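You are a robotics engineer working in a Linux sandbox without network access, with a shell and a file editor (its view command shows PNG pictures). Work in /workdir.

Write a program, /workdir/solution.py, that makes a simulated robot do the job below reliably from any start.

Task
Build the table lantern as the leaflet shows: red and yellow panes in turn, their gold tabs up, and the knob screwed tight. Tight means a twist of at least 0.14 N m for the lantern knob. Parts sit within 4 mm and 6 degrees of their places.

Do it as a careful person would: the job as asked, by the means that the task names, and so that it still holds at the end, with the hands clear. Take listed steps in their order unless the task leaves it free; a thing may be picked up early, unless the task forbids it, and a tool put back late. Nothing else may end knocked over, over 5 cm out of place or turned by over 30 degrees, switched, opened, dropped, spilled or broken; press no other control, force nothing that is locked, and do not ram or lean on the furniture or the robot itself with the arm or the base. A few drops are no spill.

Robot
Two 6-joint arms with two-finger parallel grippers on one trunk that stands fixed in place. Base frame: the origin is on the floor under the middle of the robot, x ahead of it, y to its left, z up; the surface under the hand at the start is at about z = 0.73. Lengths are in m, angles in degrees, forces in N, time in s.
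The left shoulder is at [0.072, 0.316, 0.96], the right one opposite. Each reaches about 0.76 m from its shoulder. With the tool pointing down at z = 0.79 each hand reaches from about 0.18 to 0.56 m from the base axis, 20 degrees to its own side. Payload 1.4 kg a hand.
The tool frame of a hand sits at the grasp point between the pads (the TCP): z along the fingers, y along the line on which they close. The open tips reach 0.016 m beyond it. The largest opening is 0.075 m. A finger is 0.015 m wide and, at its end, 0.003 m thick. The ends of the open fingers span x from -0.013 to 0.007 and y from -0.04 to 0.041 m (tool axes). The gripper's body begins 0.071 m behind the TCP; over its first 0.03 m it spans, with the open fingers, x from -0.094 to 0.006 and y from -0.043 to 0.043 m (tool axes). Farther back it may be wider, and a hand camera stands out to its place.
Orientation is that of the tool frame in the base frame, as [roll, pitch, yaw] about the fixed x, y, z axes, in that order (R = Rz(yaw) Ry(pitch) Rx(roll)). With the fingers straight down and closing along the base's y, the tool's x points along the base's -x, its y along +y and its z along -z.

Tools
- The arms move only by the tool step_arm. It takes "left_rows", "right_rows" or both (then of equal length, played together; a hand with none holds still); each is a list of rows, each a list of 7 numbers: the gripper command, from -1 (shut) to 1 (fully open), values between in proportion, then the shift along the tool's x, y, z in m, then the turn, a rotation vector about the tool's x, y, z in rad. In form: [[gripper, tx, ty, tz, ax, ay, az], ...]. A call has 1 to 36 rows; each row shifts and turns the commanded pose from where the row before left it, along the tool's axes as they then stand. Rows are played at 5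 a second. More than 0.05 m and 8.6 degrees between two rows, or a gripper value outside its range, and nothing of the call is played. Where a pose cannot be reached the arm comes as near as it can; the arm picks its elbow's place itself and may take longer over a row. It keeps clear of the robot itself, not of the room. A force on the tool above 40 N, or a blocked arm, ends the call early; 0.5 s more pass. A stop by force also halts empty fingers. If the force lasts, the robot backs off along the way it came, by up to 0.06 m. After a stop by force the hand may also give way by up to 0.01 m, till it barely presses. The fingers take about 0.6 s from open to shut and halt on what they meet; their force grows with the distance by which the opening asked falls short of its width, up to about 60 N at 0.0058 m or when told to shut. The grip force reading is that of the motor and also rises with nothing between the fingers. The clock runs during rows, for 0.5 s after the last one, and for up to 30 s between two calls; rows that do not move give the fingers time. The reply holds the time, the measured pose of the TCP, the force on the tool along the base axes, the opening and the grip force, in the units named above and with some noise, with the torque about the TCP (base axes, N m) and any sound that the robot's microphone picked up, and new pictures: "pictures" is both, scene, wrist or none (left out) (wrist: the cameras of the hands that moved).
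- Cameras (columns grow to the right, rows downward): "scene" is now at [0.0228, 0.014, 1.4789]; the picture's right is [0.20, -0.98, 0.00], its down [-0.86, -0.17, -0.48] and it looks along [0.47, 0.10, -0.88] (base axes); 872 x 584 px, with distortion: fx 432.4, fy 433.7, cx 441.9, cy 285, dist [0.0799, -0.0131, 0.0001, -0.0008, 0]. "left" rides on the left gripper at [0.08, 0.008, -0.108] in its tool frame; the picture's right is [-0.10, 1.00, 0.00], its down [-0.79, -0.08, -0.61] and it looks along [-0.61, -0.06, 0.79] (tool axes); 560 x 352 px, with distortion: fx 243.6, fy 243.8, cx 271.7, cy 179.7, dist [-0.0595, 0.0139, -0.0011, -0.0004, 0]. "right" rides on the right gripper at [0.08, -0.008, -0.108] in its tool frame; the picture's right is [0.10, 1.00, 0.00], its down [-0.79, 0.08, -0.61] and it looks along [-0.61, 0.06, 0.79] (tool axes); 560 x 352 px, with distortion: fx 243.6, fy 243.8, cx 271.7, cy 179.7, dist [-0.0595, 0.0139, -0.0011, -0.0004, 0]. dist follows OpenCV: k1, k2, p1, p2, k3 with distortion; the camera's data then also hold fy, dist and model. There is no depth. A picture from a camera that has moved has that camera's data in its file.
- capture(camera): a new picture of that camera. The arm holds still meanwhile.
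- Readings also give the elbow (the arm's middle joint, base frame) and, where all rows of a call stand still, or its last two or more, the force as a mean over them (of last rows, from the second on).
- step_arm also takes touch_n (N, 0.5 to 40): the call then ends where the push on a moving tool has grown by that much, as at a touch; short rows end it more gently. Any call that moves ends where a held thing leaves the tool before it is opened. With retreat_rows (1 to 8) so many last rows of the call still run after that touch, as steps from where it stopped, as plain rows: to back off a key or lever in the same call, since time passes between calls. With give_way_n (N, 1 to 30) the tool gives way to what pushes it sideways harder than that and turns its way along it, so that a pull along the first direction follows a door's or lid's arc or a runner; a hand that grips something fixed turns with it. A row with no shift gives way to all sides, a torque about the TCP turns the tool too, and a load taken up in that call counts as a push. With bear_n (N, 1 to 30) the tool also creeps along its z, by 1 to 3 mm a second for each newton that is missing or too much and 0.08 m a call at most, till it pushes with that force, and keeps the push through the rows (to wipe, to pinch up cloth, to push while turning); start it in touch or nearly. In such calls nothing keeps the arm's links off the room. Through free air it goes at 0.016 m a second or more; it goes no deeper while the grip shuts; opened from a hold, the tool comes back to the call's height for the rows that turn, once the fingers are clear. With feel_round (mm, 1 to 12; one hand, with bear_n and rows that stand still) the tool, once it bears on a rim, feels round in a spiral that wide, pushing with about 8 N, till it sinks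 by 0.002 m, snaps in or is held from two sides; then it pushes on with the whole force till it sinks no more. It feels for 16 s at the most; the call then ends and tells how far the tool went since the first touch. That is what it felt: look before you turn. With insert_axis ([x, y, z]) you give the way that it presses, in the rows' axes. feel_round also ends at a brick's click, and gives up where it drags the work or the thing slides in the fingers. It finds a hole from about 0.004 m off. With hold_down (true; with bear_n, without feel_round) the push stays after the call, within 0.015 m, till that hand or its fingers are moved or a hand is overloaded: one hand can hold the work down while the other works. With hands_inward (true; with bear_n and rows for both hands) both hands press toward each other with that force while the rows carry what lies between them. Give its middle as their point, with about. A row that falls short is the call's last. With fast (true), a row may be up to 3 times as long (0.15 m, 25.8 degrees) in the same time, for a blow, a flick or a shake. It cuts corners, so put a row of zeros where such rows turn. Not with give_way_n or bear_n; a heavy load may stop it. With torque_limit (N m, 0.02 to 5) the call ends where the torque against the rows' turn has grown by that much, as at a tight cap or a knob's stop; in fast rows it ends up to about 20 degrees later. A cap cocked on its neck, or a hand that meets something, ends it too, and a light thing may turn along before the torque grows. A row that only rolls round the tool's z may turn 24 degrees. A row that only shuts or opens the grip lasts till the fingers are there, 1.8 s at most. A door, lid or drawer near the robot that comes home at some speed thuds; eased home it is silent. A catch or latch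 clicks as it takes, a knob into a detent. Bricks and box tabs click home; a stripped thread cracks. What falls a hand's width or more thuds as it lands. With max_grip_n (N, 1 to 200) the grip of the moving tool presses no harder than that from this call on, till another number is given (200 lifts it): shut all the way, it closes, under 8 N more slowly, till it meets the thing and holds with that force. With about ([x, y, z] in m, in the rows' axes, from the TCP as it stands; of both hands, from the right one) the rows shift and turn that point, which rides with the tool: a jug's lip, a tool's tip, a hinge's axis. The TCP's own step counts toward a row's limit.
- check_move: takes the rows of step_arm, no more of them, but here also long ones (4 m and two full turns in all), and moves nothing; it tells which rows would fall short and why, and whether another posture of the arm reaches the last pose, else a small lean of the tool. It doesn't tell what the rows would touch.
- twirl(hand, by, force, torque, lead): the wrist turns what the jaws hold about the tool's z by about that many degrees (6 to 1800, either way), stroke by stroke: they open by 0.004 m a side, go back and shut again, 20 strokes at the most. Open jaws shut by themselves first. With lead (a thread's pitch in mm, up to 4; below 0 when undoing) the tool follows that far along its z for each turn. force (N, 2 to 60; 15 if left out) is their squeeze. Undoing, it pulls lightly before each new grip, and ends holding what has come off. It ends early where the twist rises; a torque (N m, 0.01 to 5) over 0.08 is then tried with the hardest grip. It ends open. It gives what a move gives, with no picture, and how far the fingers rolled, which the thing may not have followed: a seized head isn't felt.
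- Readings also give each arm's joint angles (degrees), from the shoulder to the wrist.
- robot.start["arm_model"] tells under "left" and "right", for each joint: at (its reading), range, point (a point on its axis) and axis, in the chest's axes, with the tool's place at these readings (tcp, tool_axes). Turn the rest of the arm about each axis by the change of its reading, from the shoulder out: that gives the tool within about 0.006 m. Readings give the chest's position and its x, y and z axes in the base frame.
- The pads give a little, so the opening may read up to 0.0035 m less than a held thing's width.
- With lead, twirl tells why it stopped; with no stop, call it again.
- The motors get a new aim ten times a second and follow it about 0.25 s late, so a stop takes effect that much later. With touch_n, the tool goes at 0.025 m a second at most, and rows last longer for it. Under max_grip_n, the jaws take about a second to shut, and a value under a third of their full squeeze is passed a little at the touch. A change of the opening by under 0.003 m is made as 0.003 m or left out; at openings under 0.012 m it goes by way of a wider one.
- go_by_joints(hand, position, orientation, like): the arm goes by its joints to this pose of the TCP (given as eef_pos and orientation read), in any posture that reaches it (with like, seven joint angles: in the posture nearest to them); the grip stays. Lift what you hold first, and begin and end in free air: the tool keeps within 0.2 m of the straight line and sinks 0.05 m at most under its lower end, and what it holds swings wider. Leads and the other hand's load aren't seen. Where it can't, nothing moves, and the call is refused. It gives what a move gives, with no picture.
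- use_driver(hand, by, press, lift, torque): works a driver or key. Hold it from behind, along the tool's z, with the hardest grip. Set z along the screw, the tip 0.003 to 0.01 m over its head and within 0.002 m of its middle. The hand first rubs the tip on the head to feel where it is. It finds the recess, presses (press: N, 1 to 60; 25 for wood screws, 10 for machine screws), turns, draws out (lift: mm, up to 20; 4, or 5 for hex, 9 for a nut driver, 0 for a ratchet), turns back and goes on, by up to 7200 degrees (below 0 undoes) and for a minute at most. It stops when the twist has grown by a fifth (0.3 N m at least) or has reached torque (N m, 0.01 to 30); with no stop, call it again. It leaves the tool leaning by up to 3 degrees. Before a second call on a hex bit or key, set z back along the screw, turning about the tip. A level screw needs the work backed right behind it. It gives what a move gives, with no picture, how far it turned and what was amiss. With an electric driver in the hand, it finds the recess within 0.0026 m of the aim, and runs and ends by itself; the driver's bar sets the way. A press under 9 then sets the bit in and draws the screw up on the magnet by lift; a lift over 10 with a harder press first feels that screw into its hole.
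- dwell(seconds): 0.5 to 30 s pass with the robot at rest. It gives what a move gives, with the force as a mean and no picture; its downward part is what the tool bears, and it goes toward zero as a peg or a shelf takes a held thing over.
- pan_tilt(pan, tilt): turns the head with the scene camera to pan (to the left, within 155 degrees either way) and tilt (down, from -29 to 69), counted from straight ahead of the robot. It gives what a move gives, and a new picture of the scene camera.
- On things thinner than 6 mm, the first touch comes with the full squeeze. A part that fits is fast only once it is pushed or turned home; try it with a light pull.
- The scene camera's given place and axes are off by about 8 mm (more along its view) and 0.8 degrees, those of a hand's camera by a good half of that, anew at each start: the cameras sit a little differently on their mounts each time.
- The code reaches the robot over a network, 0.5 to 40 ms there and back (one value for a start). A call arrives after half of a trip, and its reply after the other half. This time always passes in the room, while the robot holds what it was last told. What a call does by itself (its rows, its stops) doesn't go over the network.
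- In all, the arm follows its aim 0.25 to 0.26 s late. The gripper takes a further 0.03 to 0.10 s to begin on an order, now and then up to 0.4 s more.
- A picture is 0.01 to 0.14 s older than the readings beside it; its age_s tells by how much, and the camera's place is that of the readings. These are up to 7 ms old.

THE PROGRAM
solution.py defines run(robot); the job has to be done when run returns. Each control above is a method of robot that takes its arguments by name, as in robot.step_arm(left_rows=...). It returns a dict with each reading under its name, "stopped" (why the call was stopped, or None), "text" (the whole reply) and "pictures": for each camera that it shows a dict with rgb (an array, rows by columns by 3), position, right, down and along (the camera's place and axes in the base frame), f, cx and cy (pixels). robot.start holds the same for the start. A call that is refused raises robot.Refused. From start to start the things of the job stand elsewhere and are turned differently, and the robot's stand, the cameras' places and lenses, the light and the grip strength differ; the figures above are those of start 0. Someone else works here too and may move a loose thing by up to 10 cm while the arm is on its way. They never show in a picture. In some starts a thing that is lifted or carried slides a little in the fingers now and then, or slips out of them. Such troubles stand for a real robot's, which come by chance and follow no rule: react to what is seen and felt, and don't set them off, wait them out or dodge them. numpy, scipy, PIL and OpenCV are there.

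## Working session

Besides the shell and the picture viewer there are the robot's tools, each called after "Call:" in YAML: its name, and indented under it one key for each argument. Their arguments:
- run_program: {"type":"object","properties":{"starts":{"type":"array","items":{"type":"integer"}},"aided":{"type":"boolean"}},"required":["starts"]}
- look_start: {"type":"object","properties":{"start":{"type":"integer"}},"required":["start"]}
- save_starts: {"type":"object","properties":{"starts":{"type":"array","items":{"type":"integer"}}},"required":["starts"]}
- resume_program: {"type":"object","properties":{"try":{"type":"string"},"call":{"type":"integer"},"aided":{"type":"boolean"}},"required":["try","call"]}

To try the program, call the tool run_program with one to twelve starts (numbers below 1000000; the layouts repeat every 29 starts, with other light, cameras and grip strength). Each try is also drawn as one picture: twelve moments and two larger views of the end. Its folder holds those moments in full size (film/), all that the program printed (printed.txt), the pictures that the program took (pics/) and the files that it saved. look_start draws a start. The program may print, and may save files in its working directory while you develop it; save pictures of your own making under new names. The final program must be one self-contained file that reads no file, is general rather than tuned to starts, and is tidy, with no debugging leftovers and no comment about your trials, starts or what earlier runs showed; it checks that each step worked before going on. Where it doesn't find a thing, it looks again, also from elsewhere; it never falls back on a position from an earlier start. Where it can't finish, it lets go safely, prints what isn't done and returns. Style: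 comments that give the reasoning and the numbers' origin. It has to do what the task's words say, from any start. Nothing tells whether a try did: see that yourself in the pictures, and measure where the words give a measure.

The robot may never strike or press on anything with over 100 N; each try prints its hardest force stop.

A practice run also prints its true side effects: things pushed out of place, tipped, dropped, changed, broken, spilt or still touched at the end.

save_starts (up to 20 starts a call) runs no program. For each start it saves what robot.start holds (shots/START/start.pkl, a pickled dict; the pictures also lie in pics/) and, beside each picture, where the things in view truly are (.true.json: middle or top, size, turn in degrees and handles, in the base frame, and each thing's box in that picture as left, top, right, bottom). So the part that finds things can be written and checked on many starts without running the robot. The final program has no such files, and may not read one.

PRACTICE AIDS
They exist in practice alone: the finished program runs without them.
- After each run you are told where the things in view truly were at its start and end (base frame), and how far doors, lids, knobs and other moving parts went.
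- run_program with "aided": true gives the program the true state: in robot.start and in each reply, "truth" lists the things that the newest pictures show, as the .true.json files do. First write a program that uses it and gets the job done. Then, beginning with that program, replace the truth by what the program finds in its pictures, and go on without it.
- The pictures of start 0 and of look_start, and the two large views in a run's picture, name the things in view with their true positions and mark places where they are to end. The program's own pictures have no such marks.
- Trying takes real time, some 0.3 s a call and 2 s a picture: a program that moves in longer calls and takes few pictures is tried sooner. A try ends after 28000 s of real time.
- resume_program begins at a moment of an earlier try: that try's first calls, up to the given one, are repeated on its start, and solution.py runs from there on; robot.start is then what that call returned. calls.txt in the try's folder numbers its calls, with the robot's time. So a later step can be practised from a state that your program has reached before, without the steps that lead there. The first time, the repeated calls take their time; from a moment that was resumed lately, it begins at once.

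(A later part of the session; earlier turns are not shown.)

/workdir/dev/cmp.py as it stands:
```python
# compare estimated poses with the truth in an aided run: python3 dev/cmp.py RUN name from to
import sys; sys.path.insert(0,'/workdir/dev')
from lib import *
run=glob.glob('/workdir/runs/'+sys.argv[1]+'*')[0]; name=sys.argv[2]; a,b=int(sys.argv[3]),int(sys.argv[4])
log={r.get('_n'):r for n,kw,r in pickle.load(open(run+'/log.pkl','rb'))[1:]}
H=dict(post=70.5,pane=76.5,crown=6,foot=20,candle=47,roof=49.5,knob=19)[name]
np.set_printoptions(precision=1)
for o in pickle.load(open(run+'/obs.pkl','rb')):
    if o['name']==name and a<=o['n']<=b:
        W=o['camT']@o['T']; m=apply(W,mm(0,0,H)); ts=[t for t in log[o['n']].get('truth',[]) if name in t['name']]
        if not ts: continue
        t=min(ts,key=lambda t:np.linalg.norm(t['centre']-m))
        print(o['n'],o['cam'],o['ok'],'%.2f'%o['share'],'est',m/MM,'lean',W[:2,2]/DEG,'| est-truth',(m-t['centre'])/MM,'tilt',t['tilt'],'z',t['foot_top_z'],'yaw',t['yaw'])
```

```bash
cd /workdir && d=$(ls -d runs/* | tail -1); echo $d; grep -v "see " $d/dev.txt | cut -c1-130 | tail -n +7; python3 dev/cmp.py $(basename $d) pane 0 600 | awk '{$5="";print}' | sed 's/\[.*|//' | cut -c1-64 | paste - - 
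```

```text
runs/013_start27
[240] pane 1 1 merit 14.777270427807368 [338.1 503.1 897.5] yaw -95.0 tilt 145.0 [418.4  85.6 916.1] yaw 107.9 tilt 145.0
[250] gap 4.0 F [ 0.7  0.  -2.6] cmd-q [ 0.1 -0.8 -0.2 -0.6 -0.3  0. ] w 0.9
[264]   above [0.8 0.3 4.3] [ 1.1 -0.4  0. ]
[265]   probe [-1.4 -1.4 -4.5] [-0.1  0.2  0.1] gap 4.0 F [ 0.5  1.9 -0.7] cmd-q [-0.4 -1.   1.3 -1.4 -0.4 -0.2] w 0.5
[266]   half [-1.7 -1.1 77.8] [-0.1  0.3 -0. ] gap 4.0 F [ 4.7 -0.2  0.8] cmd-q [-0.2 -0.9  1.4 -1.6 -0.4  0. ] w 0.5
[270]   low [-0.6 -0.  21.3] [ 0.2  0.2 -0.4] gap 4.0 F [-0.1  0.4  2.2] cmd-q [ 0.1  0.6  1.2 -1.6 -0.3  0.1] w 0.5
[271]   in [-0.5  0.1  6.9] [0.1 0.1 0. ] gap 4.0 F [1.  0.6 1. ] cmd-q [-0.2  0.6  1.1 -1.7 -0.5 -0.1] w 0.5
[277]   pane [ 0.2 -0.2  0.2] [-0.1  0.1  0.1]
[277] CHECKPOINT pane0
[277] pane 2 1 merit 17.411982824597843 [380.8 501.2 898. ] yaw -93.3 tilt 150.1 [361.6 131.5 916.5] yaw 167.8 tilt 150.0
[286] gap 4.0 F [-0.7  0.9 -2.8] cmd-q [-0.2 -0.6 -0.2 -0.5 -0.2 -0.2] w 0.3
[296]   above [0.6 0.2 3.5] [ 0.2 -0.9 -0.7]
[297]   probe [ 1.9 -0.  -3.9] [ 0.1 -0.3 -0.3] gap 4.0 F [ 3.3 -0.9  2.3] cmd-q [-0.5 -0.7  1.7 -1.9 -1.  -0.7] w -0.1
[298]   half [ 2.  -0.5 76.2] [ 0.  -0.1 -0.1] gap 4.0 F [ 4.5 -1.7  1.7] cmd-q [-0.2 -0.4  1.1 -1.6 -0.6 -0.4] w -0.1
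[302]   low [-27.   -1.4  19.7] [-0.2 10.9 -0.7] gap 4.0 F [0.2 1.1 1.4] cmd-q [-0.2  0.8  1.3 -2.  -0.6 -0.1] w -0.1
[303]   in [-24.3   0.9  14.3] [0.  3.9 0.3] gap 4.0 F [-1.7  2.1 -1.5] cmd-q [ 0.3  1.5  0.1  2.5  1.7 -0.3] w -0.1
[309]   pane [ 0.6 -0.2 -0.2] [-0.1  0.1 -0. ]
[309] CHECKPOINT pane1
[309] pane 4 1 merit 17.332632069599175 [436.4 497.5 898. ] yaw -94.6 tilt 150.0 [278.6  40.  916.5] yaw 107.9 tilt 150.0
[318] gap 4.0 F [ 0.7 -0.7 -2.9] cmd-q [-0.1 -0.5 -0.7 -0.1 -0.3  0. ] w 0.3
[328]   above [-0.   0.6  3.4] [ 0.2 -0.1 -0.1]
[329]   probe [ 0.3  0.2 -4.5] [0.1 0.  0.1] gap 4.0 F [ 3.3 -2.1  2.9] cmd-q [-0.2 -0.6  1.5 -1.7 -0.6  0.1] w 0.0
[330]   half [ 0.7  0.8 78. ] [-0.1  0.2  0. ] gap 4.0 F [ 4.  -3.8  2. ] cmd-q [-0.1  0.   1.1 -1.7 -0.4  0.1] w 0.0
[334]   low [ 0.9  0.8 18.6] [-0.2  0.1 -0.1] gap 4.0 F [-0.5  0.9  2.4] cmd-q [ 0.1  1.2  0.8 -1.4  0.1  0.1] w 0.0
[335]   in [1.8 0.7 4.9] [-0.1  0.   0.1] gap 4.0 F [-2.2 -0.4  0.4] cmd-q [ 0.3  1.2  0.6 -1.2  0.4  0. ] w 0.0
[341]   pane [ 1.  -1.  -1.2] [-0.   0.  -0.1]
[341] CHECKPOINT pane2
[341] pane 5 1 merit 16.41524634622898 [481.  494.5 898. ] yaw -93.6 tilt 150.1 [330.5 -12.4 916.4] yaw 167.8 tilt 150.0
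[350] gap 4.0 F [ 0.9  0.3 -3.9] cmd-q [ 0.  -1.1  0.  -0.4 -0.3  0. ] w -0.1
[366]   above [ 0.5 -0.1  4.9] [-0.5 -1.1 -0.1]
[367]   probe [-1.8  1.5 -2.2] [0.3 0.2 0.2] gap 4.0 F [ 3.  -3.8  3.1] cmd-q [-0.3 -1.3  2.2 -2.2 -0.6 -0.2] w 0.8
[376]   above [ 0.2 -0.1  1.5] [-0.8 -1.2  0.3]
[377]   probe [ 1.  -0.7 -6.2] [-0.3 -0.4 -0.1] gap 4.0 F [ 3.3 -3.8  2.6] cmd-q [-0.3 -1.3  2.  -2.  -0.6  0.2] w -0.2
[378]   half [ 1.3 -0.5 74.9] [-0.1 -0.1  0.2] gap 4.0 F [ 2.4 -2.3  1.6] cmd-q [-0.1 -0.7  1.2 -1.5 -0.4 -0.1] w -0.2
[382]   low [ 2.8 -4.4 18.5] [-1.2  0.1 -2.1] gap 4.0 F [0.6 0.4 2.2] cmd-q [ 0.1  1.1  1.1 -1.8 -0.1  0.5] w -0.2
[383]   in [ 2.4 -1.5  6.5] [-0.1 -0.3 -0.2] gap 4.0 F [-0.3 -0.3  2.8] cmd-q [ 0.2  1.1  1.2 -1.8  0.  -0.6] w -0.2
[389]   pane [-0.2 -0.3 -3. ] [ 1.3 -0.1 -0.1]
[389] CHECKPOINT pane3
[389] pane 3 0 merit 16.86877235023816 [527.1 495.6 898. ] yaw 176.2 tilt 149.5 [292.3 110.7 916.6] yaw 137.9 tilt 150.1
[398] gap 59.5 F [-0.8  0.5 -2.8] cmd-q [ 0.1 -1.4  0.8 -1.2 -0.1 -0. ] w 0.9
[411]   above [-0.1  0.6  2.6] [ 0.2  0.8 -0.4]
[412]   probe [-0.6  1.5 -3.9] [0.4 0.1 0. ] gap 59.5 F [ 1.7 -2.3  2.4] cmd-q [ 0.2 -0.7  1.6 -1.5  0.3 -0.1] w 0.0
[413]   half [-0.2  0.2 78.1] [0.5 0.1 0.1] gap 59.5 F [ 2.6 -2.3  1.3] cmd-q [-0.1 -0.2  1.3 -1.7  0.  -0.2] w 0.0
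[417]   low [ 0.3 -0.5 19.9] [ 0.2 -0.4 -0.2] gap 59.5 F [ 0.2 -0.8  1. ] cmd-q [-0.1  0.7  1.6 -2.  -0.1  0. ] w 0.0
[418]   in [-0.3  3.6  8.1] [ 0.8 -0.  -0.2] gap 59.5 F [0.  1.3 3.2] cmd-q [-0.4  1.2  1.4 -1.3 -0.8 -0.7] w 0.0
[424]   pane [-1.3  1.  -0.8] [ 0.7 -0.1 -0.3]
[424] CHECKPOINT pane4
[424] pane 0 0 merit 14.39849862777946 [580.  490.6 897.7] yaw 176.5 tilt 144.7 [401.   12.4 916. ] yaw 137.9 tilt 145.1
[433] gap 59.2 F [-7.9 -3.4 -3.9] cmd-q [ 0.2 -1.2  0.4 -0.6 -0.1  0.1] w -0.2
[442]   above [-0.1 -0.5  2.6] [-0.1  0.  -0.4]
[443]   probe [-0.7  1.3 -5.4] [-0.1  0.1 -0.1] gap 59.2 F [ 4.5 -2.7  3.1] cmd-q [-0.2 -1.4  2.4 -2.  -0.5 -0.5] w -0.2
[444]   half [ 0.4  1.8 75. ] [ 0.  -0.  -0.1] gap 59.2 F [ 3.8 -1.9  1.9] cmd-q [-0.1 -1.2  2.1 -1.7 -0.2 -0.3] w -0.2
[448]   low [ 0.1 -4.3 20.3] [-1.8  0.2  1. ] gap 59.2 F [0.5 0.7 2.2] cmd-q [ 0.   0.8  1.6 -1.9 -0.4 -0.3] w -0.2
[449]   in [0.4 0.3 6.2] [ 0.1 -0.   0.1] gap 59.2 F [-0.1 -0.4 -2.1] cmd-q [ 0.3 -0.6  1.5 -1.5  0.3  0.5] w -0.2
[455]   pane [ 1.   1.3 -2.7] [-0.4  0.3  0. ]
[455] CHECKPOINT pane5
[455] END real 563 s, cpu 66 s
244 left True 0.86   est-truth [-1.2 1.9 0.6] tilt 1 z [0.744, 0	246 left True 0.87   est-truth [-1.6 0.7 0.4] tilt 1 z [0.744, 0
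255 right True 0.74   est-truth [-0.6 -2.7 0.4] tilt 0 z [0.914,	256 left True 0.73   est-truth [-0.6 -5.2 1. ] tilt 0 z [0.914, 
257 scene True 0.81   est-truth [-0.4 -0.7 -0.9] tilt 0 z [0.914	259 right True 0.59   est-truth [ 1. -1. -0.5] tilt 1 z [0.906, 
260 left True 0.73   est-truth [-0.1 -4.2 0.1] tilt 1 z [0.906, 	261 scene True 0.86   est-truth [ 0.6 -0.7 -0.7] tilt 1 z [0.906
268 right False 0.50   est-truth [-1.2 -0.1 -0.4] tilt 1 z [0.77	269 left True 0.70   est-truth [-0.7 -0.5 -0.8] tilt 1 z [0.778,
270 scene True 0.76   est-truth [-0.6 0. -0.6] tilt 1 z [0.778, 	275 right True 0.58   est-truth [-1.1 -1.7 1.2] tilt 0 z [0.756,
276 left False 0.46   est-truth [-1.2 -0.9 0.8] tilt 0 z [0.756,	277 scene True 0.65   est-truth [-1.1 -1.4 1.2] tilt 0 z [0.756,
280 left True 0.84   est-truth [-2.2 1. 0.6] tilt 1 z [0.744, 0.	282 left True 0.85   est-truth [-2.1 0.4 0.4] tilt 1 z [0.744, 0
288 right True 0.93   est-truth [-1.3 1.8 0.7] tilt 1 z [0.912, 	289 left True 0.79   est-truth [-1.6 -0.2 1.1] tilt 1 z [0.912, 
290 scene True 0.81   est-truth [-0.4 -0.1 0. ] tilt 1 z [0.912,	292 right True 0.92   est-truth [-1. 2.2 0.3] tilt 1 z [0.902, 1
293 left True 0.82   est-truth [-1.3 0.1 0.9] tilt 1 z [0.902, 1	294 scene True 0.77   est-truth [-0.8 -0.3 0.7] tilt 1 z [0.902,
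300 right True 0.68   est-truth [-1.1 0.3 0.3] tilt 1 z [0.774, 	301 left True 0.73   est-truth [-0.1 -0.2 0.4] tilt 1 z [0.774, 
302 scene True 0.66   est-truth [14.8 -2.7 0.5] tilt 1 z [0.774,	307 right True 0.57   est-truth [-0.3 -0.2 0.9] tilt 0 z [0.756,
308 left True 0.61   est-truth [-0.3 -0.1 0.8] tilt 0 z [0.756, 	309 scene True 0.61   est-truth [-0.4 0. 0.8] tilt 0 z [0.756, 0
312 left True 0.83   est-truth [-1.4 1.1 0.5] tilt 1 z [0.744, 0	314 left True 0.83   est-truth [-1.6 1.3 0.5] tilt 1 z [0.744, 0
321 right True 0.86   est-truth [-1.3 -0.3 0.6] tilt 0 z [0.912,	322 left True 0.88   est-truth [-1.7 0.7 -0.1] tilt 0 z [0.912, 
323 scene True 0.75   est-truth [-1.5 1.1 0.3] tilt 0 z [0.912, 	325 right True 0.88   est-truth [-1.4 0.9 0.2] tilt 0 z [0.902, 
326 left True 0.87   est-truth [-1.2 0.8 -0.1] tilt 0 z [0.902, 	327 scene True 0.75   est-truth [-1.1 0.8 -0.1] tilt 0 z [0.902,
332 right False 0.42   est-truth [-2.1 1. 0.1] tilt 0 z [0.775, 	333 left True 0.73   est-truth [-1.6 1. -0.2] tilt 0 z [0.775, 0
334 scene True 0.90   est-truth [-1.5 0.8 -0.3] tilt 0 z [0.775,	339 right True 0.78   est-truth [-0.8 -0.6 1. ] tilt 0 z [0.756,
340 left True 0.67   est-truth [-1. -0.5 -1.1] tilt 0 z [0.756, 	341 scene True 0.90   est-truth [-0.6 0.6 -0. ] tilt 0 z [0.756,
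344 left True 0.81   est-truth [-1.6 1.2 0.6] tilt 1 z [0.744, 0	346 left True 0.86   est-truth [-1.5 1. 0.5] tilt 1 z [0.744, 0.
353 right True 0.72   est-truth [-2. 3. 0.3] tilt 0 z [0.912, 1.	354 left True 0.80   est-truth [-1.7 0.4 1.1] tilt 0 z [0.912, 1
357 right True 0.74   est-truth [-1.9 1.4 0.4] tilt 1 z [0.905, 	358 left True 0.81   est-truth [-1.9 -0.3 0.6] tilt 1 z [0.905, 
370 right True 0.72   est-truth [-2.3 2.2 0.6] tilt 0 z [0.901, 	371 left True 0.79   est-truth [-1.7 -0.3 1.1] tilt 0 z [0.901, 
380 right True 0.58   est-truth [-1.8 2.3 -1. ] tilt 0 z [0.775,	381 left False 0.52   est-truth [-1.9 1.1 0.9] tilt 0 z [0.775, 
387 right False 0.41   est-truth [-0.3 -0.4 0.7] tilt 0 z [0.756	388 left True 0.85   est-truth [ 1.1 1.7 -2. ] tilt 0 z [0.756, 
392 left True 0.83   est-truth [-0.6 1. 0.3] tilt 1 z [0.744, 0.	394 left True 0.90   est-truth [ 2. -1.1 0.2] tilt 1 z [0.744, 0
400 right True 0.70   est-truth [-1. -0.1 0.7] tilt 1 z [0.916, 	401 left True 0.77   est-truth [-0. -1.6 0.2] tilt 1 z [0.916, 1
402 scene True 0.72   est-truth [-3.2 -0.6 -0.6] tilt 1 z [0.916	404 right True 0.74   est-truth [-1.3 0.4 0.5] tilt 1 z [0.905, 
405 left True 0.81   est-truth [ 0.7 -1.7 -0.7] tilt 1 z [0.905,	406 scene True 0.66   est-truth [-0.4 0.4 -0.3] tilt 1 z [0.905,
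415 right True 0.62   est-truth [ 0.4 1.1 -0. ] tilt 1 z [0.776,	416 left True 0.66   est-truth [-0.3 0.6 0. ] tilt 1 z [0.776, 0
417 scene True 0.66   est-truth [-0.3 0.8 0.1] tilt 1 z [0.776, 	422 right True 0.57   est-truth [-1.5 -0.9 0.9] tilt 0 z [0.756,
423 left True 0.62   est-truth [ 0.5 -1.2 -2.1] tilt 0 z [0.756,	424 scene True 0.69   est-truth [-0.8 0.2 0.4] tilt 0 z [0.756, 
427 left True 0.93   est-truth [ 1.8 -0. 0.2] tilt 1 z [0.744, 0	429 left True 0.90   est-truth [ 1.9 -0. 0.6] tilt 1 z [0.744, 0
435 right True 0.84   est-truth [-0.9 -0.1 0.1] tilt 0 z [0.913,	436 left True 0.88   est-truth [-0.8 -0.9 0. ] tilt 0 z [0.913, 
437 scene True 0.71   est-truth [-1.2 -0.2 -0.2] tilt 0 z [0.913	439 right True 0.80   est-truth [-1.2 -0.2 0.2] tilt 1 z [0.899,
440 left True 0.90   est-truth [-1. -0.3 -0. ] tilt 1 z [0.899, 	441 scene True 0.80   est-truth [-0.7 0.2 -0.4] tilt 1 z [0.899,
446 right True 0.66   est-truth [-1.5 1.9 -0.2] tilt 1 z [0.777,	447 left True 0.86   est-truth [ 0.3 -2.7 -0.1] tilt 1 z [0.777,
448 scene True 0.84   est-truth [-0.3 -0.6 0.2] tilt 1 z [0.777,	453 right True 0.58   est-truth [-1.2 1. 0.6] tilt 0 z [0.756, 0
454 left True 0.92   est-truth [-0.5 -0.5 -2.1] tilt 0 z [0.756,	455 scene True 0.65   est-truth [-0.2 -0.9 -1.7] tilt 0 z [0.756
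```

```bash
cd /workdir && ls && wc -l src/*.py dev/*.py && ls runs
```

```text
build.sh
dev
pics
runs
shots
solution.py
src
src_v1
start0
view
    99 src/a_head.py
   106 src/b_shape.py
   168 src/c_parts.py
   118 src/d_view.py
    72 src/e_kin.py
   161 src/f_belief.py
    99 src/g_arm.py
   278 src/h_cell.py
    96 src/i_hands.py
    23 dev/aided.py
    82 dev/base.py
    13 dev/cmp.py
    48 dev/common.py
     4 dev/crop.py
    30 dev/e1.py
    57 dev/e2.py
    30 dev/e3.py
    13 dev/e4.py
     9 dev/e5.py
    29 dev/e6.py
     5 dev/fake.py
    23 dev/fric.py
    57 dev/hooks.py
    41 dev/kin.py
    20 dev/lib.py
    70 dev/models.py
    13 dev/mont.py
    23 dev/ov.py
    15 dev/p1.py
    15 dev/p2.py
     9 dev/p3.py
    17 dev/r1.py
    28 dev/r2.py
    12 dev/r3.py
    21 dev/r4.py
    10 dev/r5.py
    27 dev/r6.py
    21 dev/r7.py
   107 dev/shapefit.py
    33 dev/t1.py
    38 dev/t10.py
    18 dev/t2.py
    28 dev/t3.py
    52 dev/t4.py
    11 dev/t5.py
    13 dev/t6.py
    52 dev/t7.py
    33 dev/t8.py
    15 dev/t9.py
  2362 total
002_start1
004_start4
005_start27
005_start28
006_start27
007_start27
008_start27
009_start27
010_start27
011_start27
012_start27
013_start27
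```

```bash
cd /workdir && cat build.sh && cat src/a_head.py src/b_shape.py src/c_parts.py
```

```text
#!/bin/sh
# build.sh            -> final solution.py ; build.sh EXP -> with dev hooks and dev/EXP.py
cd /workdir
if [ -z "$1" ]; then cat src/*.py > solution.py; else cat src/*.py dev/hooks.py $(for e in "$@"; do echo dev/$e.py; done) > solution.py; fi
python3 -c "import ast;ast.parse(open('solution.py').read())" && wc -l solution.py
import itertools
from functools import lru_cache

import cv2
import numpy as np
from scipy.spatial import ConvexHull
from scipy.spatial.transform import Rotation

MM = 0.001
DEG = np.pi / 180
EYE = np.eye(4)
X, Y, Z = np.eye(3)


# ---------------------------------------------------------------- rigid motions

def rot(vector):
    """Rotation matrix of a rotation vector (Rodrigues)."""
    return cv2.Rodrigues(np.asarray(vector, float))[0]


def rotvec(matrix):
    return Rotation.from_matrix(matrix[:3, :3]).as_rotvec()


def pose(place=(0, 0, 0), turn=None):
    """4 x 4 pose from a place and a rotation (matrix or rotation vector)."""
    T = np.eye(4)
    T[:3, 3] = place
    if turn is not None:
        T[:3, :3] = turn if np.ndim(turn) == 2 else rot(turn)
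    return T


def inv(T):
    return pose(-T[:3, :3].T @ T[:3, 3], T[:3, :3].T)


def apply(T, points):
    return np.asarray(points) @ T[:3, :3].T + T[:3, 3]


def nudge(T, step):
    """T shifted and turned by a small step given in its own axes."""
    return T @ pose(step[:3], step[3:])


def step_between(A, B):
    """The step, in A's axes, that nudges A to B."""
    D = inv(A) @ B
    return np.r_[D[:3, 3], rotvec(D)]


def adjoint(T):
    """Takes a small step in T's axes to the same motion in the outer axes."""
    R = T[:3, :3]
    return np.block([[R, np.cross(T[:3, 3], R.T).T], [0 * R, R]])


def spread(shift, turn):
    """Standard deviations of a pose from mm and degrees (one number or three each)."""
    return np.r_[np.ones(3) * shift * MM, np.ones(3) * turn * DEG]


def doubt(shift, turn, at=EYE):
    """Covariance of a pose that is off by so many mm and degrees in the frame `at`."""
    root = adjoint(at) * spread(shift, turn)
    return root @ root.T


def raised(T, height):
    return pose(height * Z) @ T


def gap_between(A, B):
    """Shift and turn, in the outer axes, that take pose A to pose B."""
    return np.r_[B[:3, 3] - A[:3, 3], rotvec(B[:3, :3] @ A[:3, :3].T)]


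def unit(v):
    return v / np.linalg.norm(v, axis=-1, keepdims=True)


def heading(angle):
    return np.array([np.cos(angle), np.sin(angle), 0.0])


def yaw_of(T):
    return np.arctan2(T[1, 0], T[0, 0])


def tilt_of(T):
    return np.arccos(np.clip(T[2, 2], -1, 1))


def wrap(angle, period=2 * np.pi):
    return (angle + period / 2) % period - period / 2


# ---------------------------------------------------------------- shapes

class Shape:
    """A rigid thing: the edges that show in a picture, and convex solids that hide and collide."""

    SPACING = 2.5 * MM      # between edge points: 2 to 4 pixels in a hand camera

    def __init__(self):
        self.points = np.zeros((0, 3))
        self.tangents = np.zeros((0, 3))
        self.lathes = []
        self.planes = np.zeros((0, 4))
        self.first_plane = []
        self.corners = np.zeros((0, 3))
        self.skin = np.zeros((0, 3))

    def add_edges(self, points, tangents, at):
        self.points = np.vstack([self.points, apply(at, points)])
        self.tangents = np.vstack([self.tangents, tangents @ at[:3, :3].T])

    def line(self, a, b, at=EYE):
        a, b = np.asarray(a, float), np.asarray(b, float)
        count = max(1, int(np.linalg.norm(b - a) / self.SPACING))
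        share = (np.arange(count)[:, None] + 0.5) / count
        self.add_edges(a + share * (b - a), np.tile(unit(b - a), (count, 1)), at)

    def loop(self, corners, at=EYE):
        for a, b in zip(corners, np.roll(corners, -1, axis=0)):
            self.line(a, b, at)

    def circle(self, radius, z, at=EYE):
        angle = np.linspace(0, 2 * np.pi, max(12, int(2 * np.pi * radius / self.SPACING)), endpoint=False)
        c, s = np.cos(angle), np.sin(angle)
        self.add_edges(np.c_[radius * c, radius * s, z + 0 * c], np.c_[-s, c, 0 * c], at)

    def solid(self, corners, at=EYE):
        corners = apply(at, corners)
        hull = ConvexHull(corners)
        planes = np.unique(hull.equations.round(6), axis=0)
        self.first_plane.append(len(self.planes))
        self.planes = np.vstack([self.planes, planes])
        self.corners = np.vstack([self.corners, corners])
        # Points all over the surface, one to a cell of 6 mm, stand for the solid as an obstacle.
        shares = np.array([(i, j, 24 - i - j) for i in range(25) for j in range(25 - i)]) / 24
        points = np.vstack([corners, *(shares @ corners[hull.simplices])])
        self.skin = np.vstack([self.skin, points[np.unique(points // (6 * MM), axis=0, return_index=True)[1]]])

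    def prism(self, outline, z0, z1, at=EYE, edges=True):
        low, high = (np.c_[outline, np.full(len(outline), z)] for z in (z0, z1))
        self.solid(np.vstack([low, high]), at)
        if edges:
            self.loop(low, at)
            self.loop(high, at)
            for a, b in zip(low, high):
                self.line(a, b, at)

    def lathe(self, profile, at=EYE):
        """A convex turned body from (radius, z) pairs; its outline depends on the view."""
        self.solid(np.vstack([np.c_[polygon(r, 10), np.full(10, z)] for r, z in profile]), at)
        for (r0, z0), (r1, z1) in zip(profile, profile[1:]):
            count = max(1, int(np.hypot(r1 - r0, z1 - z0) / self.SPACING))
            share = (np.arange(count) + 0.5) / count
            self.lathes.append((at, r0 + share * (r1 - r0), z0 + share * (z1 - z0), (r1 - r0) / (z1 - z0)))

    def edges(self, eye):
        """All edge points and their tangents as seen from a place in the shape's own frame."""
        points, tangents = [self.points], [self.tangents]
        for at, r, z, slope in self.lathes:
            e = apply(inv(at), eye)
            # On the outline the surface normal (cos a, sin a, -slope) is square to the line of sight.
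            cosine = (r + slope * (e[2] - z)) / max(np.hypot(e[0], e[1]), 1e-6)
            ok = np.abs(cosine) < 1
            for side in (-1, 1):
                a = np.arctan2(e[1], e[0]) + side * np.arccos(cosine[ok])
                c, s = np.cos(a), np.sin(a)
                points.append(apply(at, np.c_[r[ok] * c, r[ok] * s, z[ok]]))
                tangents.append(unit(np.c_[slope * c, slope * s, 1 + 0 * c]) @ at[:3, :3].T)
        return np.vstack(points), np.vstack(tangents)

    def hides(self, points, eye, grow):
        """Which of the lines from the points to the eye pass through the shape, grown by so much."""
        if not self.first_plane:
            return np.zeros(len(points), bool)
        normals, offsets = self.planes[:, :3], self.planes[:, 3] - grow
        start = (points @ normals.T + offsets).astype(np.float32)
        change = (normals @ eye + offsets).astype(np.float32) - start
        crossing = -start / np.where(np.abs(change) < 1e-9, 1e-9, change)
        enter = np.maximum.reduceat(np.where(change < 0, crossing, 0), self.first_plane, axis=1)
        leave = np.minimum.reduceat(np.where(change >= 0, crossing, 1), self.first_plane, axis=1)
        return (np.maximum(enter, 0) < np.minimum(leave, 1)).any(axis=1)

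    def distance(self, points):
        """A lower bound of each point's distance from the shape; below 0 inside it."""
        heights = points @ self.planes[:, :3].T + self.planes[:, 3]
        return np.maximum.reduceat(heights, self.first_plane, axis=1).min(axis=1)


def polygon(radius, count=6):
    angle = np.arange(count) * 2 * np.pi / count
    return radius * np.c_[np.cos(angle), np.sin(angle)]


def rectangle(length, width):
    return np.array([[1, 1], [-1, 1], [-1, -1], [1, -1]]) * [length / 2, width / 2]




# ---------------------------------------------------------------- the parts
# Sizes are in mm, measured in calibrated pictures. Each part's frame has z up from its bottom;
# the hexagons have a corner on x.

TABLE = 0.73
SOCKETS = [pose(85 * MM * heading(k * 60 * DEG)) for k in range(6)]
# A slot's y points outward, as a pane's does, and its x along the side.
SLOTS = [pose(73.6 * MM * heading((k * 60 + 30) * DEG), (k - 1) * 60 * DEG * Z) for k in range(6)]
COLLARS = [pose(np.array([55 * i, 27 * j, 20]) * MM) for i in (-1, 0, 1) for j in (-1, 1)]
BAYS = [pose(np.array([0, 50 * i - 125, 14]) * MM) for i in range(6)]
NEEDED = {'post': 0.4, 'roof': 0.4}
FLOOR, POST, PEG, CROWN, PANE = np.array([26.5, 141, 13, 12, 153]) * MM


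def mm(*values):
    return np.array(values, float) * MM


def add_rails(shape, profile, edges):
    """The pair of rails on each side of a hexagon, from (distance to the slot's middle, z) pairs."""
    for at in SLOTS:
        for side in (-1, 1):
            shape.solid(mm(*[(x, side * y, z) for y, z in profile for x in (-35, 35)]), at)
            for y, z in edges:
                shape.line(mm(-31, side * y, z), mm(31, side * y, z), at)


def foot_shape():
    shape = Shape()
    shape.prism(polygon(112 * MM), 2.3 * MM, 11.8 * MM)
    shape.prism(polygon(106.1 * MM), 16.5 * MM, 26.2 * MM)
    for radius, top, at in [(24.7, 38, EYE)] + [(11.1, 40, at) for at in SOCKETS]:
        shape.lathe(mm((radius, 26.2), (radius, top)), at)
        shape.circle(radius * MM, top * MM, at)
    add_rails(shape, [(3, 26.2), (3, 35.3), (5.8, 37.3), (8.3, 37.3), (8.3, 26.2)], [(5.8, 37.3), (8.3, 37.3), (8.3, 26.2)])
    return shape


def crown_shape():
    shape = Shape()
    for at in SOCKETS:
        shape.lathe(mm((11.1, 0), (11.1, 11.7)), at)
        for radius, z in mm((11.1, 0), (11.1, 11.7), (5.1, 11.7)):
            shape.circle(radius, z, at)
    add_rails(shape, [(3.2, 0), (3.2, 9.7), (5, 11.7), (11, 11.7), (11, 0)], [(3.2, 0), (5, 11.7), (11, 11.7), (11, 0)])
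    return shape


def candle_shape():
    shape = Shape()
    shape.lathe(mm((19, 0), (19, 70)))
    shape.circle(19 * MM, 0)
    shape.circle(19 * MM, 70 * MM)
    shape.lathe(mm((2, 74), (5, 81), (1, 94)))
    return shape


def post_shape(shape=None, at=EYE):
    shape = shape or Shape()
    for radius, low, high in [(4.5, 1, 13), (7.5, 13, 22), (7.5, 42, 99), (7.5, 119, 128), (4.5, 128, 140)]:
        shape.lathe(mm((radius, low), (radius, high)), at)
    for radius, z in mm((3.8, 0), (7.5, 13), (7.5, 128), (3.8, 141)):
        shape.circle(radius, z, at)
    shape.prism(polygon(6.5 * MM, 8), 13 * MM, 128 * MM, at, edges=False)
    return shape


def stand_shape():
    shape = Shape()
    shape.prism(rectangle(150 * MM, 95 * MM), 0, 17 * MM)
    for at in COLLARS:
        shape.lathe(mm((10.7, -3), (10.7, 14)), at)
        shape.circle(10.7 * MM, 14 * MM, at)
    return shape


def pane_shape(shape=None, at=EYE):
    shape = shape or Shape()
    shape.prism(rectangle(59.6 * MM, 5 * MM), 0, PANE, at)
    for y in (-2.5, 2.5):
        shape.loop(mm((-26.3, y, 14.5), (26.3, y, 14.5), (26.3, y, 124.5), (-26.3, y, 124.5)), at)
        for z in (144.3, 150.7):
            shape.line(mm(-16, y, z), mm(16, y, z), at)
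    return shape


def rack_shape():
    shape = Shape()
    shape.prism(rectangle(84 * MM, 284 * MM), 0, 12.4 * MM)
    for at in BAYS:
        for y in (-5, 5):
            shape.prism(rectangle(73 * MM, 4 * MM), 0, 23 * MM, at @ pose(mm(0, y, 0)))
    return shape


def roof_shape():
    shape = Shape()
    shape.prism(polygon(108 * MM), 17 * MM, 20 * MM)
    shape.prism(polygon(70 * MM), 0, 17 * MM, edges=False)
    ridge = mm((108, 20), (76, 29), (46, 42), (18, 63))
    for (r0, z0), (r1, z1) in zip(ridge, ridge[1:]):
        shape.solid(np.vstack([np.c_[polygon(r), np.full(6, z - MM)] for r, z in ((r0, z0), (r1, z1))]))
        for k in range(6):
            for y in (-1.6 * MM, 1.6 * MM):
                shape.line([r0, y, z0 + MM], [r1, y, z1 + MM], pose(turn=k * 60 * DEG * Z))
    shape.lathe(mm((14.2, 63), (14.2, 84.5)))
    shape.circle(14.2 * MM, 63 * MM)
    shape.circle(14.2 * MM, 84.5 * MM)
    shape.lathe(mm((2.5, 84.5), (2.5, 99)))
    return shape


def knob_shape():
    shape = Shape()
    shape.lathe(mm((14.2, 0), (14.2, 16.5), (6.3, 22)))
    shape.lathe(mm((6.3, 22), (8.6, 28), (1.2, 38.5)))
    shape.circle(14.2 * MM, 0)
    shape.circle(14.2 * MM, 16.5 * MM)
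    return shape


@lru_cache(maxsize=None)
def jaw_shape(gap):
    """Fingers and gripper body in the tool's frame, at an opening in mm."""
    shape = Shape()
    for side in (-1, 1):
        def corners(*points):
            return mm(*[(x, side * (gap / 2 + y), z) for x, y, z in points])

        # Cross-sections: z, the far edge's x, the pad's y, the back's y. The near face is at x = 6.
        sections = [(15, -7, -0.6, 2.9), (-12.3, -31, 0.9, 7.3), (-50, -66, 3, 23.1), (-66, -80, 4, 27)]
        for pair in zip(sections, sections[1:]):
            shape.solid(corners(*[(x, y, z) for z, far, pad, back in pair for x in (6, far) for y in (pad, back)]))
        lines = [((6, 2.85, 12.8), (6, 7.3, -12.3)), ((6, 7.3, -12.3), (6, 23.1, -50))]
        if gap > 30:
            lines += [((-6.8, -0.58, 12.8), (-47, 2.1, -30)), ((6, -0.58, 12.8), (6, 3, -50))]
        for line in lines:
            shape.line(*corners(*line))
    shape.solid(mm(*[(x, y, z) for x in (-94, 7) for y in (-52, 52) for z in (-65, -100)]))
    return shape


def wrist_shape():
    """The gripper's motor and the hand camera on its stalk, in the tool's frame."""
    shape = Shape()
    shape.prism(polygon(40 * MM, 8), -200 * MM, -100 * MM, pose(mm(-44, 0, 0)), edges=False)
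    shape.prism(rectangle(34 * MM, 48 * MM), -28 * MM, 3 * MM, pose(mm(80, 0, -108), -37.6 * DEG * Y), edges=False)
    shape.solid(mm(*[(x, y, z) for x in (-10, 85) for y in (-15, 15) for z in (-115, -145)]))
    return shape


def link_shape(length, near, far):
    """A link along z; it stands out by `near` on the inside of the arm's bend and by `far` outside."""
    shape = Shape()
    shape.solid(mm(*[(x, y, z) for x in (near, -far) for y in (-38, 38) for z in (-35, length + 35)]))
    return shape


def trunk_shape():
    """The robot's own platform and the pole of its head, in the room's frame."""
    shape = Shape()
    for y in np.arange(-387, 388, 86):
        shape.prism(rectangle(130 * MM, 86 * MM), 0.77, 0.872, pose(mm(100, y, 0)), edges=False)
    for z in np.arange(0.87, 1.5, 0.1):
        shape.prism(polygon(36 * MM, 8), z, z + 0.1, pose(mm(-55, 0, 0)), edges=False)
    return shape
```

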